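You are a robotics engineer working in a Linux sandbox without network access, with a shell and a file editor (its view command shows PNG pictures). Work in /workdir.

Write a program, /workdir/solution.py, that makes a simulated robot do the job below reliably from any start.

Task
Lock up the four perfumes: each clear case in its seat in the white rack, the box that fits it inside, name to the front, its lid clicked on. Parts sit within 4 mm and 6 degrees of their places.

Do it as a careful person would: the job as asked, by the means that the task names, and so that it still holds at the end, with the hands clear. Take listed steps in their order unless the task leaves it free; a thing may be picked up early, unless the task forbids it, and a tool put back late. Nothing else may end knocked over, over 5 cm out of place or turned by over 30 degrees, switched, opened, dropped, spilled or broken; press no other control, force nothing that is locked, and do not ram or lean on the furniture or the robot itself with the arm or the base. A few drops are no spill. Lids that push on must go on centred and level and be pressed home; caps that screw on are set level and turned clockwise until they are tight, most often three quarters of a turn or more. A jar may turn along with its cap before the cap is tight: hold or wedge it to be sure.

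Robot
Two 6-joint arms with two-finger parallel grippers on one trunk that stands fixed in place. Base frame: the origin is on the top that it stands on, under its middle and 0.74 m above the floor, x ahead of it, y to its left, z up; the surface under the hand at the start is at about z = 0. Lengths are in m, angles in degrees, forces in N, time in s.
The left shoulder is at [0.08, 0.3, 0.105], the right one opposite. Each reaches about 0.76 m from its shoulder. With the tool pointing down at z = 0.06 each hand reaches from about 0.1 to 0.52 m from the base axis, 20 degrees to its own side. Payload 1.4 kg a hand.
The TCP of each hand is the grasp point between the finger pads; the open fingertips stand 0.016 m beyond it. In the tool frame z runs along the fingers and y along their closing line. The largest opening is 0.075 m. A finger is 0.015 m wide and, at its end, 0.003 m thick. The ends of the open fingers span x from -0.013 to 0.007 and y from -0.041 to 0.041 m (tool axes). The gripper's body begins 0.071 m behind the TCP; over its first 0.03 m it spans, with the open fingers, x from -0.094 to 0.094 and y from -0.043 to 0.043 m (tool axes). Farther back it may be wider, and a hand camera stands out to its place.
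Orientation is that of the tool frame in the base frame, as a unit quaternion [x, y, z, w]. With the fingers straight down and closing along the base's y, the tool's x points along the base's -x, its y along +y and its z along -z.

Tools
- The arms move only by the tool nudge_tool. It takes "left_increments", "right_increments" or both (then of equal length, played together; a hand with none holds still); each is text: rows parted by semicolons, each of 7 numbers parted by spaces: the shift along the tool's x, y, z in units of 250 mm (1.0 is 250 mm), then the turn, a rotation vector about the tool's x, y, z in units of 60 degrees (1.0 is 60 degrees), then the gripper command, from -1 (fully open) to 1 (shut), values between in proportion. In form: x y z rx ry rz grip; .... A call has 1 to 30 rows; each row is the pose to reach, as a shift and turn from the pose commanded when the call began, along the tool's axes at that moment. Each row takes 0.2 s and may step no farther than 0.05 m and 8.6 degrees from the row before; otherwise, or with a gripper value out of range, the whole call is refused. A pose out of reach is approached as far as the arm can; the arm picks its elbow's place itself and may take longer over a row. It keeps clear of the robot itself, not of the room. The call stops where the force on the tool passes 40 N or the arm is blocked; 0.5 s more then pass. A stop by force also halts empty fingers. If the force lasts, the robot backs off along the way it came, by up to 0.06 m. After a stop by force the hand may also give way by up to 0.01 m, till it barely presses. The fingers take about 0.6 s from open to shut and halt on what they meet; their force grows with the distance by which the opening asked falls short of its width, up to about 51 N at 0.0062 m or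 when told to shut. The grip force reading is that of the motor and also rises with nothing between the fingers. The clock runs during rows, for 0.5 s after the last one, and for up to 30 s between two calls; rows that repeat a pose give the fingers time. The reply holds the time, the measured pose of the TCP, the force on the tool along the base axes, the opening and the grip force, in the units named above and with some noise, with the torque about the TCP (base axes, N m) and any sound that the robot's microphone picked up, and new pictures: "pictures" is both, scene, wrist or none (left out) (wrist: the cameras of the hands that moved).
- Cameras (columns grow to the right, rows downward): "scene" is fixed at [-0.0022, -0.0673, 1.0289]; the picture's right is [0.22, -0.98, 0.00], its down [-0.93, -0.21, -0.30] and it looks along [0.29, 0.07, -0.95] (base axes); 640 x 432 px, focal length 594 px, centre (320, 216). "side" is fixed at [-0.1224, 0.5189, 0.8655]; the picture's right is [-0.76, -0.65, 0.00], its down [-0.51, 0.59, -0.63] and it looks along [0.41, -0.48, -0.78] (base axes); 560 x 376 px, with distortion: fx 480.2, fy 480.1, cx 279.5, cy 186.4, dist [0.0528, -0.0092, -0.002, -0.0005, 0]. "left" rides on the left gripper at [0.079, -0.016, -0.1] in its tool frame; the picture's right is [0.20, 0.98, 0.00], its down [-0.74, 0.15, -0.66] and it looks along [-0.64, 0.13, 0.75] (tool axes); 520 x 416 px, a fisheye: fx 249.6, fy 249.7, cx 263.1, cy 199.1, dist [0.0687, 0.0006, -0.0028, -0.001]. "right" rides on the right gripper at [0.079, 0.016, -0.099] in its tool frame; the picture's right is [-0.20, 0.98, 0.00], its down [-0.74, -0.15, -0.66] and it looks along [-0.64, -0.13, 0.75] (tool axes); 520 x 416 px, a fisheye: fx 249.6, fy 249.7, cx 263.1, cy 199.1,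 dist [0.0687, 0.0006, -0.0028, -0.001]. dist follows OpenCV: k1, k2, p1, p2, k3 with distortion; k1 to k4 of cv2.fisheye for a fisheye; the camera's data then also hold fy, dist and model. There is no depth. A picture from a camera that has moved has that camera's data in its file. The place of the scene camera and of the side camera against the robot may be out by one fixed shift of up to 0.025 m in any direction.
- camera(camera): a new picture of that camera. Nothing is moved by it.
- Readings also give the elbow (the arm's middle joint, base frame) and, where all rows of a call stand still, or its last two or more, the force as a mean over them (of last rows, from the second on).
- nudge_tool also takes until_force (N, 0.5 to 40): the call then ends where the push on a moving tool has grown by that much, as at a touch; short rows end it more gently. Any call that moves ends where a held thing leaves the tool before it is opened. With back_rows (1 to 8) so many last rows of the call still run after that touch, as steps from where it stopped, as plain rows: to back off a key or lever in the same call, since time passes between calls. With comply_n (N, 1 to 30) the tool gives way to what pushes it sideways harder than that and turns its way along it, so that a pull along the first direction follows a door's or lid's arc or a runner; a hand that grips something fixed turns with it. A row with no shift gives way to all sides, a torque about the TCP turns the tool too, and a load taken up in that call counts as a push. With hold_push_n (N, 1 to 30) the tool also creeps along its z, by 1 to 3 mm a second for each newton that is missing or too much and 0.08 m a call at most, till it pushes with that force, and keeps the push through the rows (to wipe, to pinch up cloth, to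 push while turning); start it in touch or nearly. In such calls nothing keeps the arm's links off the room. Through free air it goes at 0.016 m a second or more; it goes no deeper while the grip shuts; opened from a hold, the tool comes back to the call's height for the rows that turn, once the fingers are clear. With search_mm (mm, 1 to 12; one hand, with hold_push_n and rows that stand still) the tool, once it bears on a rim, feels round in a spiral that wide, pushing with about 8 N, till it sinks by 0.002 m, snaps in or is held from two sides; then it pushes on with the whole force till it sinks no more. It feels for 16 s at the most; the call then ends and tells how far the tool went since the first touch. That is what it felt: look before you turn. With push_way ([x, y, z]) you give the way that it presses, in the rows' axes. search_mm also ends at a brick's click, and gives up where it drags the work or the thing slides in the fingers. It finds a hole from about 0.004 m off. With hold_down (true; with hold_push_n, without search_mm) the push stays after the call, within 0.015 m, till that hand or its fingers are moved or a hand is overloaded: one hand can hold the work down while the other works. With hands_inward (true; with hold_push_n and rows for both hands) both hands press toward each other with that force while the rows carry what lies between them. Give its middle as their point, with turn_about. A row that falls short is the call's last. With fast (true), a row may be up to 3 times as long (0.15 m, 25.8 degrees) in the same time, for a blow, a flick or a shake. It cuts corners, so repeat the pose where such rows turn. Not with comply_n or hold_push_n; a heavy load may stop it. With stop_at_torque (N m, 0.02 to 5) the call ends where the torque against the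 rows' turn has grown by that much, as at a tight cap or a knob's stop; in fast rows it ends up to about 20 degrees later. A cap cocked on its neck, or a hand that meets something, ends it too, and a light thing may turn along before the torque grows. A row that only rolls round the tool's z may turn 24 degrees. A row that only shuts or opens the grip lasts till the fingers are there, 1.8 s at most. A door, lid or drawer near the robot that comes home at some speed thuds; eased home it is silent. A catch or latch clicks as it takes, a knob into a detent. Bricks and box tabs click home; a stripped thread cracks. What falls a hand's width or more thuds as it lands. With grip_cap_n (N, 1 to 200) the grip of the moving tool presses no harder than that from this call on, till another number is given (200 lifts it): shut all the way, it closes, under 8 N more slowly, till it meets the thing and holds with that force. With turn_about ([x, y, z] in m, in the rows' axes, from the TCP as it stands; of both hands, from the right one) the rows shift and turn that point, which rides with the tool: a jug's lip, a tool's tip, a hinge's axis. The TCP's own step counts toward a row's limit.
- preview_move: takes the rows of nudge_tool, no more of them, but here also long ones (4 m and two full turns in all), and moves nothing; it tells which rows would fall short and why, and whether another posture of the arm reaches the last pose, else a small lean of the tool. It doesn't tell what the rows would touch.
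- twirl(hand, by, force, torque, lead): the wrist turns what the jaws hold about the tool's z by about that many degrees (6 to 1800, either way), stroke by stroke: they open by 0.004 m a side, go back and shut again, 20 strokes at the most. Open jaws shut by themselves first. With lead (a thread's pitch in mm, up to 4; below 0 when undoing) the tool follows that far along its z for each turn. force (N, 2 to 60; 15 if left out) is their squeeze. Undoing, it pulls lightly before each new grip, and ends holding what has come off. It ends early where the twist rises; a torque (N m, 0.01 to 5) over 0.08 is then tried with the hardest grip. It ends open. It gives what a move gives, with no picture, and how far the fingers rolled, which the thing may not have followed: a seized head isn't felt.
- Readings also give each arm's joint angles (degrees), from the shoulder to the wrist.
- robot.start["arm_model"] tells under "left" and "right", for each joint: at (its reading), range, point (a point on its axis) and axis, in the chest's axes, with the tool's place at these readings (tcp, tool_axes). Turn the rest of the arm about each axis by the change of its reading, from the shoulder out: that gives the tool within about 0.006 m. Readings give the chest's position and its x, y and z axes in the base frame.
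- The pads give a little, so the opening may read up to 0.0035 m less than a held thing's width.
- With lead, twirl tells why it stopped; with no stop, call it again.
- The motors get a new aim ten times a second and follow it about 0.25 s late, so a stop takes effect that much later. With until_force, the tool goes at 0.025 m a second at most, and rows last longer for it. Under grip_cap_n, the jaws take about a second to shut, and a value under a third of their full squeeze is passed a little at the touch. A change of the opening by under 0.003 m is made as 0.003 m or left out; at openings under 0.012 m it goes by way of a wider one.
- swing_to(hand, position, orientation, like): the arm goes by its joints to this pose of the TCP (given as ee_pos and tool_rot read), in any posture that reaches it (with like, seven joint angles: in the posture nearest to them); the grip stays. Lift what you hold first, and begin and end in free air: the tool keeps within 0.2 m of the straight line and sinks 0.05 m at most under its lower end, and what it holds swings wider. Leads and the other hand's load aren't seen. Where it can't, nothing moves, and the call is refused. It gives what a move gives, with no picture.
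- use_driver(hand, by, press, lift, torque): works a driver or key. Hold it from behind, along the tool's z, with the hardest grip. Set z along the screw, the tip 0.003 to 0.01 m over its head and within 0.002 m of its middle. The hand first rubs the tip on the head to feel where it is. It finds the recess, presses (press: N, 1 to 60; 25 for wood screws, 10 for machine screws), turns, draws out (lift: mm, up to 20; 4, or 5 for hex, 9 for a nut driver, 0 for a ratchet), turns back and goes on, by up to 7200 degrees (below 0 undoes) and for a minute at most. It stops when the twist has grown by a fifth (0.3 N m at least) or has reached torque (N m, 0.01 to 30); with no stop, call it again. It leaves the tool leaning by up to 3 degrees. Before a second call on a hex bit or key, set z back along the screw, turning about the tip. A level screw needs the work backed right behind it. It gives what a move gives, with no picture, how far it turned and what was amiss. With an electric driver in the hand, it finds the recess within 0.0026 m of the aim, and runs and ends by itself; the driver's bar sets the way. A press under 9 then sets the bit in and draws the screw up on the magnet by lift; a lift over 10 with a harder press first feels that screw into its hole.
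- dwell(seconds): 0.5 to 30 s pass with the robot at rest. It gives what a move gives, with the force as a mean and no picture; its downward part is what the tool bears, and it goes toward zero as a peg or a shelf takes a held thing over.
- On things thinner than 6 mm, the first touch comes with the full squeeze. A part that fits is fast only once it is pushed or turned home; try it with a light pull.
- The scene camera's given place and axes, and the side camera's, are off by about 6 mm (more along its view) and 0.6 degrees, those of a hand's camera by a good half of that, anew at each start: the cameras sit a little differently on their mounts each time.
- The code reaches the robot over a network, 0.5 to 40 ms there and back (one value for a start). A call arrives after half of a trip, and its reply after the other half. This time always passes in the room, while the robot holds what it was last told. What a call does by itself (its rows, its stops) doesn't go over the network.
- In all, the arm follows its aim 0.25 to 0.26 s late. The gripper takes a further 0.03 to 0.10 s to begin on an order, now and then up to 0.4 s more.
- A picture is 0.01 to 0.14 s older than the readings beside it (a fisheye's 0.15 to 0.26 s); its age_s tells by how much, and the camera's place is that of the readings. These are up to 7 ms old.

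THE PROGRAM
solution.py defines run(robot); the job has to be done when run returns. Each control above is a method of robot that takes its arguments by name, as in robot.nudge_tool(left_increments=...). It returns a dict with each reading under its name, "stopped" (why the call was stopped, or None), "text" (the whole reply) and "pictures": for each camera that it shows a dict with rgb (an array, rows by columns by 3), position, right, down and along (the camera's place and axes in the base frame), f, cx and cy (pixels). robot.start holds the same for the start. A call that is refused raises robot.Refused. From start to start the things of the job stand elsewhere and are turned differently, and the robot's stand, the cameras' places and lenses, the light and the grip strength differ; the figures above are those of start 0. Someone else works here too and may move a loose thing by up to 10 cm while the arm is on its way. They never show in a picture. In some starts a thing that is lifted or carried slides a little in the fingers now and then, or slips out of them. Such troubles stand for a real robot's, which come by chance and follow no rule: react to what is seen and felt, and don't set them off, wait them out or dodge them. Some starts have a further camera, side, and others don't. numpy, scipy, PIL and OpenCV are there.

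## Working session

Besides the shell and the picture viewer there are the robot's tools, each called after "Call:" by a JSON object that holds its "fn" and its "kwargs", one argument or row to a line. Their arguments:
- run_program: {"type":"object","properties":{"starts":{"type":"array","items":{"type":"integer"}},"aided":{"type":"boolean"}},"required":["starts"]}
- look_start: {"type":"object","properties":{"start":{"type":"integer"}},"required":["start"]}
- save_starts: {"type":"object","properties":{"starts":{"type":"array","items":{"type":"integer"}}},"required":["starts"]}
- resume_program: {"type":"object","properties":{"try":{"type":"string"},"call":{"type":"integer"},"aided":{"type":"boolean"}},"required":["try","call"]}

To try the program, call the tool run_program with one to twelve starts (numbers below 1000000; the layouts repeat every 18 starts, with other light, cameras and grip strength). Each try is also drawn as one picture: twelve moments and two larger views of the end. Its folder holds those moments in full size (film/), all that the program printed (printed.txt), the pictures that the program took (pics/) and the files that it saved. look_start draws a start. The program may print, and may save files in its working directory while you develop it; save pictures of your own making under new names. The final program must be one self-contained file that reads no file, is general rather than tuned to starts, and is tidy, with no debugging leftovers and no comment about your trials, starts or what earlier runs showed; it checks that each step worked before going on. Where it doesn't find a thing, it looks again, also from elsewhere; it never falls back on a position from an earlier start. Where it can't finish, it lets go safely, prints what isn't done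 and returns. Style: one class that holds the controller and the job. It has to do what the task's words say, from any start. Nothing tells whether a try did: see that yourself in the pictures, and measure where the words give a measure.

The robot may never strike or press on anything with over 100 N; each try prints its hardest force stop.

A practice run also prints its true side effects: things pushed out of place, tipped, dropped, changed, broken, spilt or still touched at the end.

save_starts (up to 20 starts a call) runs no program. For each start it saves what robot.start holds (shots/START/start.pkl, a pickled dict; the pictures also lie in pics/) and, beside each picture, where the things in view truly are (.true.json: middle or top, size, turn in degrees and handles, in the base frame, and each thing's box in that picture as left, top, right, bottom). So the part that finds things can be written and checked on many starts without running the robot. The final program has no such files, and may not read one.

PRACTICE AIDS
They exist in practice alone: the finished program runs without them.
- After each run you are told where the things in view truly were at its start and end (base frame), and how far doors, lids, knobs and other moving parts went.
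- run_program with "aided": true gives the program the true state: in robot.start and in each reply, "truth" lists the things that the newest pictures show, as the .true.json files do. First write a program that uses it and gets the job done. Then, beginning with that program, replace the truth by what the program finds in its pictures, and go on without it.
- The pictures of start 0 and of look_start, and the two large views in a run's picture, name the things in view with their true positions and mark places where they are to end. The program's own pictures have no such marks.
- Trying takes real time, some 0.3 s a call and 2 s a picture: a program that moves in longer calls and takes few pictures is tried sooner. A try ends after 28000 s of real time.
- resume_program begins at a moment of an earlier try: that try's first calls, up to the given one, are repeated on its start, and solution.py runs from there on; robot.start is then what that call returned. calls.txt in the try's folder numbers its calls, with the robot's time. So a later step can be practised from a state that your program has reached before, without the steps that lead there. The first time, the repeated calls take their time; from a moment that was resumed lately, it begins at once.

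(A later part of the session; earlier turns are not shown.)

```bash
cd /workdir; cat src/p5.py
```

```text
    # ------------------------------------------------------------------ looking

    def look(self, hand, thing):
        """Takes a picture and tells whether the thing shows near where it is expected.

        Other things that are plainly gone from their places on the table count as lost.
        """
        self.loosen(thing.name, self.slack(thing) / 10)
        picture = self.picture(hand)
        for name, fit in self.track(picture, [thing.name]).items():
            other = self.things[name]
            if other.parent is None and other.setbacks < 2 and fit is not None and fit.count >= 50 and fit.quality < 0.3:
                other.found = False
            elif other.kind == 'case' and other.done:
                self.confine(other)
        return thing.name in picture.used

    def confine(self, case):
        """Draws what is believed of a seated case back into the room that its seat leaves it."""
        pose, room = self.mean[case.name], spread([0.001, 0.001, 0.0005], [0.4, 0.4, 1.5])
        error = to_twist(inv(self.goal(case)[1] @ turn(2, np.pi * (pose[0, 0] < 0))) @ pose) / room
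        J = np.eye(len(self.cov))[self.slot[case.name]] / room[:, None]
        beyond = np.abs(error) > 1
        self.correct(3 * J[beyond], 3 * (0.7 * np.sign(error) - error)[beyond])

    def lost(self):
        return [t for t in self.things.values() if not t.found and t.setbacks < PATIENCE]

    def watch(self, hand, thing):
        """Looks at a thing before working with it, and breaks off if something is amiss."""
        if not self.look(hand, thing):
            thing.found, thing.bad_grip = (True, True) if thing.parent in SIDE else (False, False)
            raise Trouble('it is not where it should be')
        if self.lost():
            raise Trouble(f'the {self.lost()[0].name} has been moved')

    def face(self, point, wish):
        """Turns a camera on a point, from a direction that costs little by wish. Returns its hand."""
        for hand, arm in self.arms.items():
            if arm.held:
                self.travel(hand, PARK)
        hand, q = self.viewpoint(point, wish)
        self.travel(OTHER[hand], PARK)
        self.travel(hand, q)
        return hand

    def bearing(self, hand, point):
        """The direction from a point to the hand's camera."""
        return unit((self.pose(hand) @ self.arms[hand].camera)[:3, 3] - point)

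    def assist(self, thing):
        """Brings the free hand's camera to where it looks at the held thing across the other camera's view."""
        point = self.pose(thing.name)[:3, 3] - [0, 0, 0.025]
        own = unit(self.bearing(thing.parent, point)[:2])
        self.travel(*self.viewpoint(point, lambda way: 3 * np.abs(way[:, :2] @ own) + 4 * way[:, 2]))

    def survey(self, jitter):
        """Looks over the table with both hands."""
        pictures = []
        for hand in SIDE:
            self.follow(hand, [joints_for(hand, shift(-0.01, 0, 0.06) @ self.pose(hand) @ turn(1, -10 * DEG)), PARK])
        for hand in SIDE:
            taken = []
            for q in SURVEY + self.random.uniform(-jitter, jitter, SURVEY.shape) * [1, 0, 0, 1, 1, 2]:
                self.follow(hand, [q])
                taken.append(self.picture(hand))
            self.follow(hand, [PARK])
            self.find_fingers(taken)
            pictures += [taken[k] for k in (4, 2, 3, 5, 1, 0)]
        self.read_survey(pictures)

    def search(self, thing):
        """Looks for a lost thing from more and more places, round where it was last."""
        thing.setbacks += 1
        for hand, arm in self.arms.items():
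            self.travel(hand, raised(arm.q, 0.5))
            if arm.held is None and arm.opening < OPEN - 0.005:
                self.set_opening(hand, OPEN)
        x, y = np.clip(self.pose(thing.name)[:2, 3], (0.15, -0.45), (0.55, 0.45))
        pictures, directions = [], [np.zeros(3)]
        for radius in (0.15, 0.22, 0.3, 0.45):
            area = (max(x - radius, 0.03), min(x + radius, 0.7), max(y - radius, -0.62), min(y + radius, 0.62))
            for angle in self.random.uniform(0, 6.3) + np.arange(3) * 120 * DEG:
                point = np.array([x, y, 0.02]) + (radius - 0.15) * np.array([np.cos(angle), np.sin(angle), 0])
                point = np.clip(point, (0.15, -0.45, 0), (0.55, 0.45, 1))
                hand = self.face(point, lambda way: sameness(way, directions))
                pictures.append(self.picture(hand))
                directions.append(self.bearing(hand, point))
                self.track(pictures[-1])
            if self.find_lost(thing, pictures, area):
                break
        else:
            thing.setbacks += 5
            raise Trouble(f'the {thing.name} is not to be found')
        if thing.kind in SIZES:
            self.inspect(thing)
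            self.clutter = max(self.clutter, self.pose(thing.name)[1, 3] + 0.06)
            thing.done = thing.kind != 'lid' and self.in_place(thing)
            if thing.done:
                self.attach(thing.name, self.goal(thing)[0])

    def inspect(self, thing):
        """Looks at the marked faces of a thing till it is sure which way round it is."""
        directions = [np.zeros(3)]
        while self.orient(thing) < 1 and len(directions) < 5:
            pose = self.pose(thing.name) @ shift(0, 0, thing.size[2] / 2)
            normal = pose[:3, 1 if thing.kind == 'box' else 2]
            hand = self.face(pose[:3, 3], lambda way: sameness(way, directions) - 5 * np.abs(way @ normal))
            self.track(self.picture(hand), [thing.name])
            directions.append(self.bearing(hand, pose[:3, 3]))

    def in_place(self, thing):
        """Whether a thing has gone all the way in; the walls round it then hold it to its place."""
        parent, pose, _ = self.goal(thing)
        top = shift(0, 0, thing.size[2])
        errors = [to_twist(inv(self.pose(parent) @ pose @ turn(2, half * np.pi) @ top) @ self.pose(thing.name) @ top)
                  for half in self.halves(thing)]
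        return (np.abs(errors) < spread([0.01, 0.01, 0.005], [7, 7, 15])).all(1).any()

    def recheck(self, thing):
        """Looks from several sides at a thing that should be in its place. If it isn't, it is loose or lost.

        A filled case is judged by its box, which shows better and is askew if the case has been tipped.
        """
        (case, box), directions, score = self.mates(thing), [np.zeros(3)], 0
        witness = box if box.parent == case.name else case
        top = (self.pose(witness.name) @ [0, 0, witness.size[2], 1])[:3]
        self.loosen(case.name, spread(0.003, 4))
        thing.setbacks += 0.5
        while abs(score) < 15 and len(directions) < 5:
            hand = self.face(top, lambda way: sameness(way, directions))
            thing.found = True
            fit = self.track(self.picture(hand), [witness.name])[witness.name]
            score += 0 if fit is None else (fit.quality - 0.55) * fit.count
            directions.append(self.bearing(hand, top))
        witness.found = score > 0
        for part in (witness, case):
            part.done = part.found and self.in_place(part)
            if not part.done:
                self.attach(part.name, None)

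    # ------------------------------------------------------------------ the job

    def pick(self, thing, step):
        """Grips a thing and lifts it. Tells whether it did; a thing that stands otherwise needs a new plan."""
        hand, arm, expected = step.hand, self.arms[step.hand], self.pose(thing.name)
        blocks, stations = self.obstacles(hand, [thing.name]), self.stations(step.tool, 0)
        openings = np.minimum(step.width + np.array([0.03, 0.024, 0.018, 0.012]), OPEN)
        self.set_opening(hand, next((o for o in openings if self.clearance(hand, stations, o, blocks).min() > 0.006), openings[-1]))
        self.travel(hand, self.hand_joints(hand, stations[1]))
        self.watch(hand, thing)
        self.orient(thing)
        if np.linalg.norm(to_twist(inv(expected) @ self.pose(thing.name)) / spread(0.012, 10)) > 1:
            return False
        hold, opening = inv(expected) @ step.tool @ shift(0, -arm.centre, 0), arm.opening
        if opening - step.width < 0.01:
            self.straddle(hand, thing, hold)
        else:
            self.glide(hand, self.pose(thing.name) @ hold @ shift(0, 0, -0.035), self.pose(thing.name) @ hold, step=0.007)
        if not -0.0035 < self.set_opening(hand, 0, grip_cap_n=GRIP[thing.kind]) - step.width < 0.006:
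            thing.found = False
            self.set_opening(hand, opening)
            self.glide(hand, self.pose(hand) @ shift(0, 0, -0.045))
            raise Trouble('the grip missed')
        self.take(hand, thing)
        self.glide(hand, shift(0, 0, self.rise(thing)) @ self.pose(hand))
        arm.opening = self.reply[hand + '_grip_width']
        closing = np.abs(self.mean[thing.name] @ thing.sides)[:, 1, :3].argmax(1)
        misfit = np.abs(thing.size[closing] - SQUASH - arm.opening)
        thing.marks -= 20 * (misfit > misfit.min())
        thing.bad_grip = misfit.min() > 0.002
        self.orient(thing)
        if self.look(hand, thing):
            arm.centre += 0.6 * ((self.mean[thing.name] @ [0, 0, thing.size[2] / 2, 1])[1] - arm.centre)
        return True

    def straddle(self, hand, thing, hold):
        """Lowers the open fingers round a thing that barely fits between them, to the pose hold in its frame."""
        grip = self.pose(thing.name) @ hold
        level = inv(grip) @ shift(*grip[:3, 3]) @ turn(2, np.arctan2(-grip[0, 1], grip[1, 1]))

        def target(height):
            return self.pose(thing.name) @ hold @ level @ shift(0, 0, height)

        self.glide(hand, shift(0, 0, 0.032) @ grip)
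        for trim in range(3):
            self.watch(hand, thing)
            if self.settle(hand, level, target(0.018), 0.012, (0.2, 1, 0, 0.02, 0.005, 0.02), 0.0004) < 0.0006 and trim:
                break
        lag = self.lower(hand, level, target(0.009))
        if lag > 0.009 or self.lower(hand, level, target(-lag)) > lag + 0.006:
            self.lower(hand, level, target(0.035), pace=0.015)
            raise Trouble('the fingers do not pass')

    def take(self, hand, thing):
        """Notes that the fingers have shut on a thing, which squares and centres it between them."""
        self.attach(thing.name, hand)
        self.arms[hand].held = thing.name
        pose = self.mean[thing.name]
        axis = pose[:3, np.abs(pose[1, :3]).argmax()]
        pose = from_twist(np.r_[0, 0, 0, np.cross(axis, [0, np.sign(axis[1]), 0])]) @ pose
        self.mean[thing.name] = shift(0, self.arms[hand].centre - (pose @ [0, 0, thing.size[2] / 2, 1])[1], 0) @ pose
        self.loosen(thing.name, adjoint(inv(pose)) * spread([0.001, 0.002, 0.001], [1, 0.7, 1]))

    def release(self, hand, thing, parent, pose):
        """Lets go of a thing that will then have this pose in its parent's frame, and draws back."""
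        arm = self.arms[hand]
        arm.held = None
        self.reset(thing.name, parent, pose, np.zeros(6))
        self.loosen(thing.name, self.slack(thing))
        self.set_opening(hand, min(arm.opening + 0.013, OPEN))
        self.glide(hand, self.pose(hand) @ shift(0, 0, -0.045))

    def drag(self, thing):
        """Draws a thing to where there is more room, with the shut fingertips pressed lightly on its top."""
        hand, tool, way = self.plan_drag(thing)
        above, pressed = shift(0, 0, 0.03) @ tool, shift(0, 0, -0.008) @ tool
        self.travel(OTHER[hand], PARK)
        self.set_opening(hand, 0, grip_cap_n=GRIP['box'])
        self.travel(hand, self.hand_joints(hand, above))
        self.watch(hand, thing)
        thing.found = False
        self.glide(hand, pressed, way @ pressed, way @ above, step=0.004)

    def put_down(self, hand, thing, stand):
        """Sets the held thing down on the table."""
        self.travel(hand, self.hand_joints(hand, shift(0, 0, 0.03) @ stand @ inv(self.mean[thing.name])))
        self.look(hand, thing)
        if self.lost():
            raise Trouble(f'the {self.lost()[0].name} has been moved')
        tool, points = stand @ inv(self.mean[thing.name]), self.hand_points(self.arms[hand].opening)
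        body = points[points[:, 2] < -0.03]
        height = max(-0.003, (0.005 + body[:, 3] - apply(tool, body[:, :3])[:, 2]).max())
        if height > 0.008:
            raise Trouble('it has turned in the fingers')
        self.glide(hand, shift(0, 0, height + 0.013) @ tool, shift(0, 0, height) @ tool, step=0.005)
        thing.fallen = stand[2, 2] < 0.9
        self.release(hand, thing, None, stand)

    def insert(self, hand, thing, half):
        """Puts the held thing in its place and checks that it is there."""
        arm, (parent, pose, depth) = self.arms[hand], self.goal(thing)
        pose, hold = pose @ turn(2, half * np.pi), self.mean[thing.name]
        entry = LID_OVERLAP if thing.kind == 'lid' else depth
        gap, tolerance, levers = depth - entry + 0.01, TOLERANCE[thing.kind], (1, 1, 0, 0.015, 0.015, thing.size[0] / 2)

        def target(height):
            return self.pose(parent) @ shift(0, 0, height) @ pose

        def tool(height):
            return target(height) @ inv(self.mean[thing.name])

        def height():
            return (inv(target(0)) @ self.pose(thing.name))[2, 3]

        def hover(rise):
            return self.landing(hand, self.mean[thing.name], target(entry + gap + rise), self.hand_joints(hand, tool(entry)))[2]

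        def press(force):
            self.push(hand, self.pose(thing.name)[:3, 3], np.array([0, 0, -force]))

        def enter(hop, helped):
            """Lines the thing up, a hop aside, and lowers it. Tells whether it went in."""
            aside = shift(*(hop @ unit(self.mean[thing.name][:2, :2])), 0)
            for trim in range(3):
                self.watch(hand, thing)
                if np.linalg.norm(to_twist(inv(hold) @ self.mean[thing.name]) / spread(0.006, 5)) > 1:
                    raise Trouble('it has slid in the fingers')
                if helped:
                    self.look(OTHER[hand], thing)
                if trim == 0:
                    self.follow(hand, [hover(0)], pace=0.02)
                if self.settle(hand, self.mean[thing.name], target(entry) @ aside, gap, levers, tolerance) < 2 * tolerance and trim:
                    break
            self.lower(hand, self.mean[thing.name], target(entry - 0.009))
            if height() > entry - 0.0035:
                press(8)
                self.look(OTHER[hand] if helped else hand, thing)
            if height() < entry - 0.0035:
                return True
            self.lower(hand, self.mean[thing.name], target(entry + gap + 0.005), pace=0.015)
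            self.loosen(parent, self.slack(self.things[parent]) / 3)
            return False

        def seat():
            """Takes the thing that has entered all the way home. A box is let go where the fingers reach the rim."""
            if thing.kind == 'lid':
                for force in (8, 16, 24, 31):
                    press(force)
                    if self.snapped:
                        return
                raise Trouble('it does not click')
            fingers = apply(inv(self.mean[thing.name]), self.hand_points(arm.opening)[:, :3])
            rest = max(depth + 0.006 - fingers[:, 2].min(), -0.001)
            self.glide(hand, tool(rest), step=0.008 if thing.kind == 'box' else 0.003)
            if height() > rest + 0.004:
                press(8)
            if height() > rest + 0.005:
                raise Trouble('it sticks')

        self.snapped = False
        self.travel(hand, hover(0.012))
        try:
            helped = False
            for tries, hop in enumerate(HOPS):
                if not helped and (tries or thing.kind == 'lid' or thing.setbacks > 1):
                    self.loosen(parent, self.slack(self.things[parent]) / 2)
                    helped = self.attempt(self.assist, thing)
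                if enter(np.array(hop), helped):
                    break
            else:
                thing.bad_grip, self.things[parent].found = True, False
                raise Trouble('it does not go in')
            self.attempt(self.travel, OTHER[hand], PARK)
            seat()
        except Trouble:
            if arm.held is None or not (thing.kind == 'lid' and self.snapped):
                if arm.held and height() < depth + 0.008:
                    self.glide(hand, tool(depth + 0.02), step=0.005)
                raise
        thing.done = thing.kind == 'lid'
        self.release(hand, thing, parent, pose)
        if thing.kind == 'box':
            self.loosen(parent, self.slack(self.things[parent]))
        if not thing.done:
            thing.found = thing.done = self.look(hand, thing) and self.in_place(thing)

    def handle(self, thing):
        """Brings a thing to its place, or to where it can be gripped better."""
        if self.lost():
            return (self.recheck if self.lost()[0].parent else self.search)(self.lost()[0])
        thing.setbacks += 0.5
        if thing.parent not in SIDE:
            self.inspect(thing)
            step = self.plan(thing)
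            if step is None:
                return self.drag(thing)
            thing.stand = step.stand
            self.travel(OTHER[step.hand], PARK)
            if not self.pick(thing, step):
                return
        thing.bad_grip |= thing.setbacks > PATIENCE or not self.due(thing)
        step = self.plan(thing)
        self.travel(OTHER[step.hand], PARK)
        if step.stand is None:
            self.insert(step.hand, thing, step.half)
        else:
            self.put_down(step.hand, thing, step.stand)

    def due(self, thing):
        """Whether the parts of its set that come before a thing are in their places."""
        kinds = list(SIZES)
        return all(self.things[f'{SETS[thing.index]} {kind}'].done for kind in kinds[:kinds.index(thing.kind)])

    def next_thing(self):
        """The thing to work on: one in a hand, else cases, then boxes, then lids. What gives trouble waits."""
        names = [f'{name} case' for name in SETS[::-1]] + [f'{name} {kind}' for kind in ('box', 'lid') for name in SETS]
        things = [self.things[name] for name in names]
        for thing in things:
            if thing.parent in SIDE:
                return thing if thing.setbacks < PATIENCE + 5 else None
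        ready = [t for t in things if not t.done and t.setbacks < PATIENCE and self.due(t)]
        return min(ready, key=lambda t: t.setbacks // 6, default=None)

    def attempt(self, step, *arguments):
        """Runs a step and tells whether it went without trouble."""
        try:
            step(*arguments)
            return True
        except (Trouble, self.robot.Refused, ValueError) as trouble:
            print(f"{getattr(arguments[0], 'name', step.__name__)}: {trouble}")
            return False

    def run(self):
        if any(self.attempt(self.survey, jitter * DEG) for jitter in (0, 6, 10)):
            for _ in range(ROUNDS):
                while thing := self.next_thing():
                    if not self.attempt(self.handle, thing):
                        thing.setbacks += 0.5
                for thing in self.things.values():
                    thing.setbacks = min(thing.setbacks, 2)  # what was given up may be easier now that the rest is done
        for hand in SIDE:
            self.attempt(self.travel, hand, PARK)
        for thing in self.things.values():
            if thing.kind in SIZES and not thing.done:
                print(f'Not done: the {thing.name} is not in its place.')


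def run(robot):
    PerfumeLocker(robot).run()
```

```bash
cd /workdir; cat src/p2b.py
```

```text
    # ------------------------------------------------------------------ finding things

    def camera_pose(self, picture):
        return self.hand_pose(picture.hand, picture.q) @ self.arms[picture.hand].camera

    def recall(self, hand, state):
        """Sets the filter's arm to the readings and play of an earlier moment."""
        self.arm_moved(hand, [state.q])
        self.arms[hand].side = state.side

    def revisit(self, pictures, step):
        """Applies a step to earlier pictures, each with its arm as it was then, till one gives True."""
        now = {hand: SimpleNamespace(q=arm.q, side=arm.side) for hand, arm in self.arms.items()}
        try:
            for picture in pictures:
                self.recall(picture.hand, picture)
                if step(picture) is True:
                    return True
            return False
        finally:
            for hand, state in now.items():
                self.recall(hand, state)

    @staticmethod
    def merit(thing, fit):
        """By how many edge points a fit is better than one that merely convinces."""
        if fit is None or fit.count < 15:
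            return -1
        return (fit.quality - (0.6 if thing.kind in ('case', 'rack') or thing.parent else 0.7)) * fit.count - 4

    def refit(self, picture, thing, scale):
        """Fits a thing with this multiple of its slack.

        A held thing may have slid down; a nearly square one on the table is tried both ways round.
        """
        fit = self.measure(picture, thing, scale * self.slack(thing))
        if scale > 1 and thing.parent in SIDE:
            slid = [self.measure(picture, thing, 2 * self.slack(thing), drop) for drop in (0.008, 0.016)]
            return max([fit, *slid], key=lambda f: self.merit(thing, f))
        if thing.quarter is not None and thing.parent is None:
            self.relabel(thing, thing.quarter)
            other = self.measure(picture, thing, scale * self.slack(thing))
            merits, turned = np.maximum([self.merit(thing, f) for f in (fit, other)], 0), np.abs(thing.sides[:, 0, 0]) > 0.5
            thing.marks += 0.1 * merits[turned.astype(int)]
            if turned[thing.marks.argmax()]:
                return other
            self.relabel(thing, inv(thing.quarter))
        return fit

    def track(self, picture, watched=()):
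        """Updates the filter from all known things in a picture and returns their fits.

        The watched things are those that may have shifted.
        """
        fits, first, camera = {}, True, inv(self.camera_pose(picture))
        things = [t for t in self.things.values() if t.found and t.kind != 'leaflet' and t.name not in picture.used]
        rank = {t.name: len(self.edges_in_view(picture, t, camera @ self.pose(t.name)).J) * (0.4 if t.kind == 'case' else 1)
                for t in things}
        for thing in sorted(things, key=lambda t: (t.name in watched, t.parent in SIDE, -rank[t.name])):
            for scale in (0.4,) if thing.name not in watched else (1,) if thing.parent == OTHER[picture.hand] else (1, 4):
                fit = fits[thing.name] = self.refit(picture, thing, scale)
                if self.merit(thing, fit) >= 0 or scale == 1 and self.bears_out(picture, thing, fit):
                    break
            else:
                continue
            if self.surprise(picture, thing, fit) > 4:
                if first and thing.parent not in SIDE:
                    self.loosen((picture.hand, 'stray'), 2 * self.STRAY)
                self.loosen(thing.name, scale * self.slack(thing))
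            self.correct(*self.evidence(picture, thing, fit))
            picture.used.add(thing.name)
            thing.marks += [self.mark_score(thing, picture, fit.pose @ side) for side in thing.sides]
            first = False
        return fits

    def bears_out(self, picture, thing, fit):
        """Whether a faint fit will do, because it shows a held, seated or fallen thing just where it is expected."""
        if not (thing.parent or thing.fallen) or fit is None or fit.count < 25:
            return False
        return fit.quality > (0.45 if fit.count > 100 else 0.5) and self.surprise(picture, thing, fit) < 4

    def surprise(self, picture, thing, fit):
        """How far a fit lies from what the filter expects, in standard deviations."""
        J, residual = self.evidence(picture, thing, fit)
        return np.sqrt(residual @ np.linalg.solve(J @ self.cov @ J.T + np.eye(len(J)), residual))

    def contrast(self, thing, poses, pictures, width):
        """For each pose, how much more the pictures look like the thing just inside its outline than outside."""
        model = thing.outline
        k = np.arange(len(model.points))[::max(1, len(model.points) // 70)]
        corner, line = model.style[k] == CORNER, model.style[k] == LINE
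        out = width * (model.b[k] + model.a[k] * corner[:, None])
        probes = np.vstack([model.points[k] - out * ~line[:, None], model.points[k] + out * (1 + line[:, None] / 2),
                            model.points[k] - 1.5 * out]).astype(np.float32)
        total, count = np.zeros(len(poses)), np.zeros(len(poses))
        for picture in pictures:
            camera = self.camera_pose(picture)
            local = (inv(camera) @ poses).astype(np.float32)
            sight = inv(local)[:, None, :3, 3] - model.points[k]
            face_a, face_b = (sight * model.a[k]).sum(-1), (sight * model.b[k]).sum(-1)
            inside, outside, beyond = np.split(self.project(picture, apply(local, probes)), 3, 1)
            shown = np.where(corner, face_a * face_b < 0, face_a >= 0) & self.lookup(picture.free, inside) & self.lookup(picture.free, outside)
            cue = cv2.GaussianBlur(self.cue(picture, thing), (0, 0), 1)
            around = self.lookup(cue, outside)
            step = self.lookup(cue, inside) - np.where(line, (around + self.lookup(cue, beyond)) / 2, around)
            weight = shown * np.clip(0.35 / np.linalg.norm(local[:, :3, 3], axis=1), 0, 1)[:, None] ** 2
            scale = np.where(line, 0.2, 0.35 if thing.kind == 'case' else 0.6)
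            total += (np.clip(step / scale, -0.5, 1) * weight).sum(1)
            count += weight.sum(1)
        return total / (count + 0.15 * len(k))

    def likeness(self, thing, pictures, groups):
        """For each group of points, the share of the pictures in which it looks like the thing."""
        votes, seen = np.zeros((2, *groups.shape[:-2]))
        for picture in pictures:
            pixels = self.project(picture, apply(inv(self.camera_pose(picture)), groups))
            free = self.lookup(picture.free, pixels)
            votes += (free * np.clip(self.lookup(cv2.blur(self.cue(picture, thing), (3, 3)), pixels) / 0.4, 0, 1)).mean(-1)
            seen += free.mean(-1)
        for x, y, size in STAND:
            votes[box_distance(groups.mean(-2), shift(x, y, 0), size) < 0.015] = 0
        return votes / (seen + 0.3)

    def candidates(self, thing, pictures, area, rest, count):
        """The best places (score, pose) for a thing that rests in the given way within an area (x, x, y, y)."""
        x, y = np.meshgrid(np.arange(*area[:2], 0.006), np.arange(*area[2:], 0.006))
        if thing.kind in SIZES:
            yaws, core, height = np.arange(0, 180, 10) * DEG, 0.6 * thing.size.min(), np.abs(rest[2, :3]) @ thing.size
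            core = apply(shift(x, y, 0.2 * height), box_points((core, core, 0.6 * height), (2, 2, 2)))
            share = gaussian_filter(self.likeness(thing, pictures, core), 1.5)
            peak = np.where(share > 0.3, share / np.maximum(cv2.dilate(share, np.ones((7, 7))), 0.3) + 0.3 * share, 0).ravel()
            keep = np.argsort(-peak)[:min(450, (peak > 0.9).sum())]
            x, y = x.ravel()[keep], y.ravel()[keep]
        else:
            x, y, yaws = x.ravel(), y.ravel(), np.arange(-115, -64, 2.5) * DEG
        poses = (shift(x, y, 0)[:, None] @ turn(2, yaws) @ rest).reshape(-1, 4, 4)
        if not len(poses):
            return []
        scores = np.concatenate([self.contrast(thing, poses[k:k + 2000], pictures, 0.004) for k in range(0, len(poses), 2000)])
        found = []
        for _ in range(count):
            pose = poses[scores.argmax()]
            scores[np.linalg.norm(poses[:, :2, 3] - pose[:2, 3], axis=1) < 0.02] = -1
            for size in (1, 0.4):
                dx, dy, angle = self.random.normal(0, size, (3, 120)) * [[0.002], [0.002], [(yaws[1] - yaws[0]) / 2]]
                near = pose @ inv(rest) @ shift(dx, dy, 0) @ turn(2, angle) @ rest
                fine = self.contrast(thing, near, pictures, 0.0025)
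                pose = near[fine.argmax()]
            found.append((fine.max(), pose))
        return sorted(found, key=lambda f: -f[0])

    def tumbled(self, thing, pictures, area):
        """The best poses for a thing that may have come to rest on or against other things."""
        grid = np.stack(np.meshgrid(np.arange(*area[:2], 0.007), np.arange(*area[2:], 0.007), np.arange(0.008, 0.17, 0.007)), -1)
        share, found = self.likeness(thing, pictures, grid[..., None, :]), []
        for other in self.things.values():
            if other.found and other.kind in ('box', 'lid', thing.kind):
                share[box_distance(grid, self.pose(other.name), other.size) < 0.003] = 0
        share, centring = gaussian_filter(share ** 2, 1.5, mode='constant'), shift(0, 0, -thing.size[2] / 2)
        for _ in range(3):
            middle = grid.reshape(-1, 3)[share.argmax()]
            share[np.linalg.norm(grid - middle, axis=-1) < 0.04] = 0
            yaw, slope, roll = self.random.random((3, 4000))
            poses = shift(*middle) @ turn(2, 2 * np.pi * yaw) @ turn(0, np.arccos(2 * slope - 1)) @ turn(2, np.pi * roll)
            for size in 0.72 ** np.arange(8):
                step = self.random.normal(0, size * spread(0.008, 15), (len(poses), 6)).T
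                poses = poses @ shift(*step[:3]) @ turn(0, step[3]) @ turn(1, step[4]) @ turn(2, step[5])
                sunk = np.abs(poses[:, 2, :3]) @ thing.size / 2 - poses[:, 2, 3]
                scores = self.contrast(thing, poses @ centring, pictures, 0.002 + 0.004 * size) - 20 * np.clip(sunk, 0, None)
                poses = np.repeat(poses[np.argsort(-scores)[:int(5 + 60 * size)]], 20, 0)
            found.append(poses[0] @ centring)
        alike = [t for t in self.things.values() if t.found and t.kind == thing.kind]
        return [pose for pose in found if not any(self.overlap(thing, pose, t, self.pose(t.name)) for t in alike)]

    def find_fingers(self, pictures):
        """Corrects the camera's place on a hand by the open fingertips, which stay dark in all of its pictures."""
        arm, seen = self.arms[pictures[0].hand], []
        image = cv2.resize(np.max([p.rgb.max(2) for p in pictures], 0), None, fx=4, fy=4, interpolation=cv2.INTER_CUBIC)

        def pixels(offset):
            return 4 * self.project(pictures[0], apply(inv(arm.camera), FINGERTIPS + offset)) + 1.5

        for u, v in pixels(0).astype(int) - 90:
            window = image[v:v + 220, u:u + 180]
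            _, parts = cv2.connectedComponents((window < np.percentile(window, [3, 70]).mean()).astype(np.uint8))
            rows, columns = np.nonzero(parts == np.bincount(parts[-1], parts[-1] > 0).argmax())
            seen.append((u + columns[rows < rows.min() + 8].mean(), v + rows.min()))
        best = least_squares(lambda offset: np.r_[(pixels(offset) - seen).ravel() / 2, offset / 0.004], np.zeros(3))
        if np.abs(best.fun).max() < 5:
            arm.camera = shift(*-best.x) @ arm.camera

    def find_rack(self, picture):
        """Finds the rack in a picture, which also shows the main errors of that arm."""
        rack, fits = self.things['rack'], []
        _, J = self.relative(picture.hand, None)
        for _, pose in self.candidates(rack, [picture], (0.25, 0.5, -0.18, 0.19), np.eye(4), 4):
            camera = adjoint(inv(pose)) @ J
            cov = 0.2 * camera @ self.cov @ camera.T + np.diag(spread(0.004, 1.5) ** 2)
            fits.append(self.fit(picture, rack, inv(self.camera_pose(picture)) @ pose, cov))
        fit = max(filter(None, fits), key=lambda f: f.quality, default=None)
        if fit is None or fit.count < 180 or fit.quality < 0.8:
            return False
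        if not rack.found:
            seen = self.camera_pose(picture) @ fit.pose
            self.reset('rack', None, shift(*seen[:2, 3], 0) @ turn(2, np.arctan2(seen[1, 0], seen[0, 0])),
                       spread([0.05, 0.05, 0], [0, 0, 10]))
        self.correct(*self.evidence(picture, rack, fit))
        picture.used.add('rack')
        return True

    @staticmethod
    def overlap(thing, pose, other, other_pose):
        return box_distance(apply(pose, box_points(thing.size, (5, 4, 5))), other_pose, other.size).min() < -0.006

    def options(self, thing, pictures, area, rest):
        """The likely places (score, pose) for a thing that no known thing takes up."""
        known = [t for t in self.things.values() if t.found and t.kind != 'leaflet' and thing.kind != 'rack']
        return [(score, pose) for score, pose in self.candidates(thing, pictures, area, rest, 4)
                if score > 0.3 and not any(self.overlap(thing, pose, t, self.pose(t.name)) for t in known)]

    def adopt(self, thing, pose):
        """Begins anew with a thing that was seen at this pose. Only a fall turns it over."""
        self.reset(thing.name, None, pose, np.zeros(6))
        self.loosen(thing.name, self.slack(thing))
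        thing.marks = (0.2 if thing.fallen else 50) * (pose @ thing.sides)[:, 2, 2]

    def find_standing(self, kind, pictures, area):
        """Finds the things of a kind, each in a place of its own."""
        choices = [(0, [])]
        for thing in (t for t in self.things.values() if t.kind == kind):
            options = self.options(thing, pictures, area, np.eye(4))
            choices += [(total + score, chosen + [(thing, pose)]) for total, chosen in choices for score, pose in options
                        if not any(self.overlap(thing, pose, *other) for other in chosen)]
            choices = sorted(choices, key=lambda c: -c[0])[:30]
        for thing, pose in choices[0][1]:
            self.adopt(thing, pose)

    def find_lost(self, thing, pictures, area):
        """Finds a thing that may stand, lie or lean anywhere in an area, or be at its goal. Tells whether it did."""
        ways = rests(thing)[:{'rack': 1, 'case': 6}.get(thing.kind, 3)]
        options = sorted((o for rest in ways for o in self.options(thing, pictures, area, rest)), key=lambda o: -o[0])
        options = [(pose, spread(0.003, 2), 'flat') for _, pose in options[:6]]
        if thing.kind in SIZES:
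            parent, pose, _ = self.goal(thing)
            options.append((self.pose(parent) @ pose, spread(0.005, 4), 'home'))
            options += [(pose, spread(0.004, 4), 'askew') for pose in self.tumbled(thing, pictures, area)]
        scores = []
        for pose, sigma, way in options:
            fits = [self.fit(p, thing, inv(self.camera_pose(p)) @ pose, np.diag(sigma ** 2)) for p in pictures]
            merits = np.array([self.merit(thing, fit) for fit in fits if fit is not None and fit.count >= 25])
            convincing = (merits > 0).sum() >= max(2, len(merits) / 2)
            scores.append((np.maximum(merits, -5) - 4 * (way == 'askew')).sum() if convincing else -np.inf)
        if not np.isfinite(max(scores, default=-np.inf)):
            return False
        pose, sigma, way = options[np.argmax(scores)]
        thing.fallen |= way == 'askew' or (pose @ thing.sides)[:, 2, 2].max() < 0.9
        self.adopt(thing, pose)
        self.loosen(thing.name, sigma * (thing.fallen or way == 'home'))
        if way == 'home':
            thing.marks += 50 * np.trace(thing.sides, axis1=1, axis2=2)  # it got there as it was held
        self.revisit(pictures, lambda picture: self.track(picture, [thing.name]))
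        return True

    def mark_score(self, thing, picture, pose):
        """How well a thing's marks show if it has this pose in the camera's frame; 1 is a clear view.

        A lid has a yellow dot on its top, a box has a disc on its front and a label on its back.
        """
        (w, d, h), score, camera = thing.size, 0, self.camera_pose(picture)

        def patch(face, across, up):
            """The colours on a face's grid of points, where they show, and how good the view is."""
            across, up = np.meshgrid(across, up)
            points = apply(pose @ face, np.dstack([across, 0 * up, up]))
            pixels, middle = self.project(picture, points), points.mean((0, 1))
            shown = self.lookup(picture.free, pixels) & self.unhidden(camera[:3, 3], apply(camera, points), thing)
            view = np.clip((unit(middle) @ (pose @ face)[:3, 1] - 0.15) / 0.4, 0, 1) * min(0.3 / np.linalg.norm(middle), 1)
            return self.lookup(picture.rgb, pixels), shown.all(1), view

        if thing.kind == 'lid':
            colours, shown, view = patch(shift(0, 0, h) @ turn(0, -np.pi / 2), [-0.003, 0.003], [-0.003, 0.003])
            red, _, blue = colours.mean((0, 1))
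            score = (1 if red > 1.6 * blue else -1) * shown.all() * view
        elif thing.kind == 'box':
            across = np.array([-0.4, -0.36, -0.12, -0.04, 0.04, 0.12, 0.36, 0.4]) * w
            for half, (low, high) in enumerate(((DISC * h - 0.22 * w, DISC * h + 0.22 * w), np.multiply(LABEL, h))):
                colours, shown, view = patch(turn(2, half * np.pi) @ shift(0, -d / 2, 0), across, np.arange(low, high, 0.002))
                middle, left, right = (np.log(part.mean(1)) for part in (colours[:, 2:6], colours[:, :2], colours[:, 6:]))
                change = np.minimum(np.linalg.norm(middle - left, axis=1), np.linalg.norm(middle - right, axis=1))
                marked = change ** 2 / (change ** 2 + (0.65 * BOX_COLOURS[thing.index][1]) ** 2) - 0.4
                score += (marked * shown).sum() / 5 * view
        return score

    def orient(self, thing):
        """Turns a thing's frame to match its marks. Returns how sure its top, and a box's front, then are."""
        scores = thing.marks + 0.002 * np.trace(thing.sides, axis1=1, axis2=2)
        self.relabel(thing, thing.sides[scores.argmax()])
        rivals = (thing.sides[:, 2, 2] < 0.5) | (thing.sides[:, 1, 1] < 0.5) & (thing.kind == 'box')
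        return scores.max() - scores[rivals].max(initial=-np.inf)

    def read_survey(self, pictures):
        """Finds everything in pictures from all over the table."""
        own = {hand: [p for p in pictures if p.hand == hand] for hand in SIDE}
        if not all(self.revisit(own[hand], self.find_rack) for hand in SIDE):
            self.things['rack'].found = False
            raise Trouble('the rack is not in sight')
        self.revisit(pictures, self.track)
        for kind, views, area in (('lid', pictures, (0.06, 0.42, -0.42, 0.42)), ('box', own['right'], (0.1, 0.66, -0.52, 0)),
                                  ('case', own['left'], (0.1, 0.66, 0, 0.56))):
            self.find_standing(kind, views, area)
            self.revisit(pictures, self.track)
            for thing in self.things.values():
                if thing.kind == kind and not any(thing.name in p.used for p in pictures):
                    self.reset(thing.name, None, shift(np.mean(area[:2]), np.mean(area[2:]), 0), np.zeros(6))
                    thing.found = False
        x, y = self.pose('rack')[:2, 3]
        area = (x + 0.16, x + 0.28, y - 0.1, y + 0.13)
        _, pose = self.candidates(self.things['leaflet'], own['left'][:2] + own['right'][:2], area, np.eye(4), 2)[0]
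        self.reset('leaflet', None, pose, np.zeros(6))
        cases = [self.pose(t.name)[1, 3] for t in self.things.values() if t.kind == 'case' and t.found]
        self.clutter = max(cases, default=0.35) + 0.08
```

```bash
cd /workdir; cat dbg.sh; grep -n "" runs/027_start1019/dbg.txt | grep -E "^[0-9]+:T |DROP|drop" | cut -c1-200 | head -60; ls runs/027_start1019 | head -30
```

```text
#!/bin/bash
# dbg.sh run start [from-pattern] : compact log
f=$(printf "runs/%03d_start%d/dbg.txt" $1 $2)
sed -n "/${3:-SURVEY}/,/${4:-NEVERMORE}/p" $f | grep -v "moved F\|head pan" | uniq | sed -E 's/  +/ /g; s/\[ /[/g; s/np.float64//g; s/ d\[[^]]*\]//' | cut -c1-150
98:[212 496s] DROP squat box foot [ 424.8 -345.4   24.2] u0.63
127:[260 602s] DROP tall lid foot [328.7 113.1 151. ] u0.76
220:[438 1235s] DROP slim lid foot [282.8  69.8 120.6] u0.47
263:[522 1432s] DROP broad lid foot [344.5 -28.  127.4] u0.95
303:[598 1612s] DROP squat lid foot [317.1  -3.8 139.8] u0.64
calls.txt
ck_112.pkl
ck_126.pkl
ck_147.pkl
ck_161.pkl
ck_183.pkl
ck_203.pkl
ck_215.pkl
ck_229.pkl
ck_251.pkl
ck_263.pkl
ck_294.pkl
ck_299.pkl
ck_30.pkl
ck_339.pkl
ck_352.pkl
ck_356.pkl
ck_395.pkl
ck_429.pkl
ck_441.pkl
ck_454.pkl
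ck_468.pkl
ck_482.pkl
ck_514.pkl
ck_52.pkl
ck_525.pkl
ck_534.pkl
ck_548.pkl
ck_561.pkl
ck_590.pkl
```

```bash
cd /workdir; ./dbg.sh 27 1019 "DROP tall lid" | grep -vE "settle|lower|push" | head -170; cat src/dev3.py; cat ts.py t57.py
```

```text
[260 602s] DROP tall lid foot [328.7 113.1 151. ] u0.76
[263 607s] TROUBLE tall lid Trouble('it slipped out of the fingers (on purpose)')
[263 607s] SEARCH tall lid [328.7 113.1 151. ]
[267 614s] view 70 left [283. 290.1 233.2]
[270 625s] view 71 right [289.5 -46.3 254.4]
[273 634s] view 72 left [82.4 152.5 222.2]
[275 643s] view 73 left [453.6 159.8 281.7]
[279 657s] view 74 right [153.7 -43.7 195. ]
[281 661s] view 75 right [335.6 -129.8 206.8]
[284 676s] view 76 left [172.5 399.7 209.9]
[288 687s] view 77 right [375.6 24.5 220.4]
[293 702s] view 78 left [325.3 272.2 190.1]
[294 702s] pic 78 l *tal:75/68
[294 702s] pic 78 r *tal:78/50
[294 702s] pic 78 l tac:61/88! *tal:76/77
[294 702s] pic 78 l *tal:66/18!
[294 702s] pic 78 r *tal:63/63!
[294 702s] pic 78 r *tal:90/54
[294 702s] pic 78 l *tal:66/59!
[294 702s] pic 78 r *tal:82/74
[294 702s] pic 78 l *tal:61/55!
[294 702s] FOUND tall lid [287.5 114.6 26.7] up-0.9 done False TRUE [0.29, 0.112, 0.031] 147
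[294 702s] NO PLAN tall lid
[294 702s] DRAG tall lid left [286.6 113.5 57.6] z [0.1 0.1 -1. ] way [25. -43.3 0. ]
[295 716s] grip 0.0 f15.3 centre 0.5
[297 719s] pic 79 l rack:88/62 tac:82/39 *tal:78/47
[299 728s] SEARCH tall lid [290.3 117.6 39.2]
[302 734s] view 80 left [287.8 176.4 272.5]
[305 746s] view 81 right [297.6 -120.1 214.3]
[308 756s] view 82 left [60.3 126.2 217.2]
[311 766s] view 83 left [308.4 302. 212.7]
[315 778s] view 84 right [78.9 -64.9 183.9]
[318 786s] view 85 right [363.6 11.5 242.7]
[322 802s] view 86 left [226.9 359.9 220.7]
[325 813s] view 87 right [263.6 88.1 299.4]
[328 824s] view 88 left [156.9 314.4 196. ]
[331 840s] view 89 right [371.3 -34.9 209.4]
[333 847s] view 90 right [381.1 72.1 197.7]
[338 863s] view 91 left [400.1 113.2 202.8]
[339 863s] pic 91 l
[339 863s] pic 91 r *tal:77/75
[339 863s] pic 91 l *tal:57/84
[339 863s] pic 91 l sll:38/94!
[339 863s] pic 91 r *tal:100/41
[339 863s] pic 91 r *tal:83/84
[339 863s] pic 91 l
[339 863s] pic 91 r rack:93/15 *tal:100/30
[339 863s] pic 91 l
[339 863s] pic 91 r
[339 863s] pic 91 r *tal:85/84
[339 863s] pic 91 l
[339 863s] FOUND tall lid [326. 499.9 22.1] up-0.1 done False TRUE [0.297, 0.111, 0.015] 180
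[339 863s] PLAN tall lid left w51 t-110 half0 at [326.2 485.5 23.2] up-0.1 stand [190.6 384.5] up0
[342 887s] pic 92 l *tal:51/52
[344 892s] grip 50.5 f30.7 centre 0.5
[346 894s] pic 93 l *tal:52/44!
[346 894s] REPLAN tall lid left w51 t-109 half0 at [318.1 479.1 40.8] up-0.1 stand [223.7 413. ] up0
[349 910s] pic 94 l *tal:62/29
[352 917s] PLAN tall lid left w51 t45 half0 at [223.7 413. 24.5] up0.0 
[356 931s] pic 95 l *tal:2/79!
[356 931s] TROUBLE tall lid Trouble('it is not where it should be')
[356 931s] SEARCH tall lid [223.7 413. 24.5]
[358 940s] view 96 left [115.5 327. 247.5]
[361 950s] view 97 right [257.1 33.1 210.8]
[364 963s] view 98 left [256.9 363.5 278.1]
[368 979s] view 99 right [375.8 38.8 254.5]
[372 992s] view 100 left [140.6 507.1 237.1]
[375 1002s] view 101 right [53.1 91.8 287.1]
[378 1018s] view 102 right [337.2 88.1 239.6]
[382 1030s] view 103 left [81.3 413.4 221. ]
[385 1039s] view 104 right [209.5 37.2 214.7]
[388 1054s] view 105 right [159. 159.6 290.6]
[391 1065s] view 106 left [332.9 503.1 227.5]
[394 1077s] view 107 left [251.5 388.7 270.2]
[395 1077s] TROUBLE tall lid Trouble('the tall lid is not to be found')
[395 1077s] SEARCH tall lid [223.7 413. 24.5]
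[397 1092s] view 108 left [283.6 379.8 268.4]
[401 1105s] view 109 right [161.2 42.5 254.9]
[404 1114s] view 110 left [70. 364.7 239.8]
[406 1121s] view 111 left [186.8 522.2 250.9]
[410 1134s] view 112 right [286.2 71. 269.8]
[412 1138s] view 113 right [353. 70.1 244.2]
[415 1151s] view 114 right [97.6 7.3 238.5]
[417 1156s] view 115 right [20. 131.5 261.8]
[420 1168s] view 116 left [87.6 525.9 224.6]
[423 1187s] view 117 left [243.9 368.7 253. ]
[426 1200s] view 118 left [273.6 348. 216.4]
[428 1205s] view 119 left [122.5 467.9 191.2]
[429 1205s] TROUBLE slim lid Trouble('the tall lid is not to be found')
[429 1205s] PLAN slim lid left w49 t15 half0 at [261.6 50.8 0. ] up1.0 
[433 1226s] pic 120 l rack:85/56 slc:55/43! *sll:90/104
[435 1230s] grip 48.8 f32.6 centre 0.5
[437 1232s] pic 121 l rack:93/81 slc:45/33! *sll:100/54
[438 1235s] DROP slim lid foot [282.8 69.8 120.6] u0.47
[441 1239s] TROUBLE slim lid Trouble('it slipped out of the fingers (on purpose)')
[441 1239s] SEARCH slim lid [282.7 69.8 121.2]
[444 1245s] view 122 left [275.2 219.8 245.4]
[447 1254s] view 123 right [193.5 -94.3 243.4]
[450 1263s] view 124 left [38.5 104. 227.2]
[451 1263s] pic 124 l *sll:100/38
[451 1263s] pic 124 r *sll:98/60
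[451 1263s] pic 124 l *sll:100/92
[453 1274s] view 125 right [16.6 -164.3 217.8]
[454 1274s] pic 125 r rack:80/120 slc:86/65 *sll:94/92
[454 1274s] FOUND slim lid [172.2 23.1 31.3] up0.0 done False TRUE [0.174, 0.023, 0.032] 90
[454 1274s] PLAN slim lid left w29 t76 half0 at [158. 20.6 31.2] up0.0 stand [425.6 276.6] up0
[458 1289s] pic 126 l rack:79/122 slc:92/38 *sll:90/92
[460 1294s] grip 27.6 f31.2 centre 0.5
[462 1296s] pic 127 l rack:85/140 slc:93/32 *sll:100/42
[465 1307s] pic 128 l *sll:100/42
[468 1313s] PLAN slim lid left w49 t45 half1 at [425.6 276.6 31.5] up0.0 stand [450. 410.] up1
[472 1324s] pic 129 l rack:95/46 *sll:93/101
[474 1330s] grip 48.8 f31.7 centre -0.1
[476 1332s] pic 130 l rack:93/61 *sll:77/36
[479 1342s] pic 131 l *sll:100/36
[482 1349s] PLAN slim lid left w49 t25 half1 at [450. 410. 0.] up1.0 
[485 1353s] pic 132 l *sll:100/104
[487 1358s] grip 48.7 f31.3 centre -0.1
[489 1359s] pic 133 l *sll:100/53
[493 1371s] pic 134 l rack:100/17 slc:65/44! *sll:100/53 EST[0.6 -0.6 39.9] TRUE[-0. -2. 41.] y0 t6/0
[494 1371s] pic 135 r rack:81/238 slc:55/65! *sll:91/58 EST[-0.2 -1.1 39.8] TRUE[-0. -2. 41.] y0 t6/0
[499 1382s] pic 136 l slc:81/38 rack:100/14! *sll:100/53 EST[-0.2 -3. 31.6] TRUE[-0. -3. 32.] y-1 t5/0
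[500 1382s] pic 137 r rack:82/238 slc:72/65 *sll:62/56 EST[0. -3. 31.3] TRUE[-0. -3. 32.] y-1 t5/0
[504 1392s] pic 138 l slc:67/37! rack:100/12! *sll:96/53 EST[-0.4 -2. 30.7] TRUE[-1. -2. 31.] y0 t5/0
[505 1392s] pic 139 r rack:83/237 slc:60/65! *sll:59/57 EST[-0.1 -2.2 30.3] TRUE[-1. -2. 31.] y-1 t5/0
[511 1410s] NOTE ['heard: snap']
[514 1415s] PLAN broad lid left w49 t20 half1 at [214.4 -146.7 0. ] up1.0 
[517 1422s] pic 140 l rack:85/87 brc:90/22 *brl:100/112
[519 1426s] grip 48.7 f33.6 centre 0.3
[521 1428s] pic 141 l rack:83/95 *brl:100/59
[522 1432s] DROP broad lid foot [344.5 -28. 127.4] u0.95
[525 1437s] TROUBLE broad lid Trouble('it slipped out of the fingers (on purpose)')
[525 1437s] SEARCH broad lid [345. -27.5 127.5]
[528 1444s] view 142 left [288.6 63. 269.7]
[531 1455s] view 143 right [208.3 -287.3 193.9]
[533 1460s] view 144 right [380.2 -160.1 253.4]
[534 1460s] pic 144 l brc:44/61! *brl:67/61
[534 1460s] pic 144 r brc:48/50! *brl:84/112
[534 1460s] pic 144 r rack:61/107! brc:64/79! *brl:84/63
[534 1460s] FOUND broad lid [264.1 -32.3 13.4] up-1.0 done False TRUE [0.266, -0.032, 0.015] 180
[534 1460s] PLAN broad lid right w49 t-135 half0 at [264.1 -32.3 27.9] up-1.0 stand [255.4 -253.7] up0
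[538 1473s] pic 145 r rack:79/124 brc:65/38! *brl:78/87
[540 1478s] grip 48.7 f33.6 centre -0.4
[542 1480s] pic 146 r rack:92/75 brc:93/15 *brl:97/36
[542 1480s] REPLAN broad lid right w49 t-136 half0 at [264. -32.9 55.6] up-1.0 stand [197.7 -232.3] up0
[545 1490s] pic 147 r rack:94/106 *brl:100/35
[548 1496s] PLAN broad lid right w49 t45 half1 at [197.7 -232.3 37.5] up0.0 
[552 1512s] pic 148 r rack:83/201 brc:75/45 *brl:83/98
[554 1517s] grip 48.8 f32.0 centre -0.6
[556 1518s] pic 149 r rack:83/181 brc:62/40! *brl:97/34
[556 1518s] REPLAN broad lid right w49 t47 half1 at [193.8 -232.3 68.3] up-0.0 stand [170. 0.] up1
[558 1527s] pic 150 r rack:67/119 brc:38/44! *brl:97/36
[561 1533s] PLAN broad lid right w49 t25 half1 at [170. 0. 0.] up1.0 
[564 1537s] pic 151 r rack:90/102 brc:44/36! *brl:100/112
[566 1542s] grip 48.8 f33.0 centre -0.6
[568 1543s] pic 152 r rack:84/118 brc:63/30! *brl:100/57
[571 1552s] pic 153 r rack:69/26! brc:74/62 *brl:88/59 EST[-0.1 -1.8 40.1] TRUE[-1. -2. 40.] y0 t5/0
[572 1552s] pic 154 l rack:77/243 brc:59/62! *brl:76/68 EST[-0.3 -1.8 39.6] TRUE[-1. -2. 40.] y0 t5/0
[577 1563s] pic 155 r rack:44/27! brc:78/55 *brl:86/59 EST[0.2 -1.1 31.2] TRUE[-0. -1. 31.] y1 t4/0
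[578 1563s] pic 156 l rack:81/240 brc:58/62! *brl:79/69 EST[0.2 -1.4 30.8] TRUE[-0. -1. 31.] y1 t4/0
[587 1590s] NOTE ['heard: snap']
[590 1595s] PLAN squat lid right w49 t25 half0 at [250.6 176.8 0. ] up1.0 
[593 1601s] pic 157 r rack:63/61! *sql:81/118
[595 1606s] grip 48.8 f31.4 centre -0.6
[597 1608s] pic 158 r rack:62/53! *sql:86/61
[598 1612s] DROP squat lid foot [317.1 -3.8 139.8] u0.64
[601 1616s] TROUBLE squat lid Trouble('it slipped out of the fingers (on purpose)')
[601 1616s] SEARCH squat lid [316.7 -3.5 139.8]
[604 1623s] view 159 right [218.2 -112.4 247.5]
[607 1632s] view 160 left [210. 178.1 223.6]

# dev only: at starts >= 1000 the gripper is opened on the way now and then, to practise the recovery
_START=int(_os.getcwd().split('start')[-1]) if 'start' in _os.getcwd() else 0
_RNG=np.random.default_rng(_START); _DROPS=[]
_travel0=PerfumeLocker.travel
def _travel(s,hand,end):
    arm=s.arms[hand]; n=arm.held
    if _START>=1000 and s.robot.start.get('t',1)==0 and n and n not in _DROPS and np.abs(end-PARK).max()>.01 and np.linalg.norm((s.hand_pose(hand,end)-s.pose(hand))[:2,3])>.05:
        t=s.things[n]; chance=[(.6,.3,.3),(0,.7,.4),(0,.15,.8)][_START%3][list(SIZES).index(t.kind)]
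        _DROPS.append(n)
        if _RNG.random()<chance:
            path=s.route(hand,end); d=np.r_[0,np.cumsum(np.abs(np.diff(path,axis=0)).max(1))]; u=_RNG.uniform(.25,1)*d[-1]
            q=np.array([np.interp(u,d,path[:,j]) for j in range(6)])
            s.follow(hand,[*path[1:][d[1:]<u],q])
            _say(s,'DROP',n,'foot',s.pose(n)[:3,3]*1000,'u%.2f'%(u/d[-1]))
            arm.held=None; w=arm.opening; s.set_opening(hand,min(w+.006,OPEN)); s.set_opening(hand,min(w+.02,OPEN))
            s.reply=s.robot.dwell(seconds=1)
            s.attach(n,None); t.found,t.fallen=False,True
            raise Trouble('it slipped out of the fingers (on purpose)')
    return _travel0(s,hand,end)
PerfumeLocker.travel=_travel
from tv import *
import copy
np.set_printoptions(precision=1,suppress=True,linewidth=200)
MM=spread(.001,1)
def states(run,st):
    out={}
    with open(f'/workdir/runs/{run:03d}_start{st}/states.pkl','rb') as f:
        while True:
            try: s=pickle.load(f); out[s[0]]=s[1:]
            except EOFError: break
    return out
_C={}
def at(run,st,k):
    if (run,st) not in _C: _C[run,st]=(plog(run,st),states(run,st))
    L,S=_C[run,st]; n,d,slack=S[k]; R=Replay(L); R.i=n
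    R.start=load(0); P=PerfumeLocker(R); fresh=P.things; P.__dict__.update(copy.deepcopy(d))
    for nm,t in P.things.items():
        t.outline=fresh[nm].outline
        if not hasattr(t,"quarter"): t.quarter=fresh[nm].quarter if len(t.sides)==len(fresh[nm].sides) else None
    for a in P.arms.values(): a.adrift=False
    P.reply=[r for nm,kw,r in L[:n] if nm=='nudge_tool'][-1]; h=L[n][1]['camera']; q=P.arms[h].q; side=P.arms[h].side
    p=P.picture(h); p.q=q; p.side=side; P.arms[h].q=q; P.arms[h].side=side; p.truth=tmap(L[n][2].get('truth',[]))
    return P,p,slack
if __name__=='__main__':
    run,st=int(sys.argv[1]),int(sys.argv[2]); ims=[]; sc=2 if len(sys.argv)<=7 else 1
    for k in map(int,sys.argv[3:]):
        P,p,slack=at(run,st,k); fits=P.track(p,slack); im=canvas(p,sc,False)
        for n,f in fits.items():
            if f is not None: drawfit(im,f,sc)
        cv2.putText(im,str(k),(5,20),0,.7,(255,255,0),2); ims.append(im)
    mosaic('m0',ims,min(len(ims),2 if sc==2 else 4))
from ts import *
run,st=int(sys.argv[1]),int(sys.argv[2]); L=plog(run,st); ims=[]; k=0; want=list(map(int,sys.argv[3:]))
for n,kw,r in L:
    if n=='camera':
        k+=1
        if k in want:
            im=r['pictures'][kw['camera']]['rgb'].copy(); cv2.putText(im,str(k),(5,20),0,.7,(255,255,0),2); ims.append(im)
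mosaic('m0',ims,4 if len(ims)>4 else 2)
```

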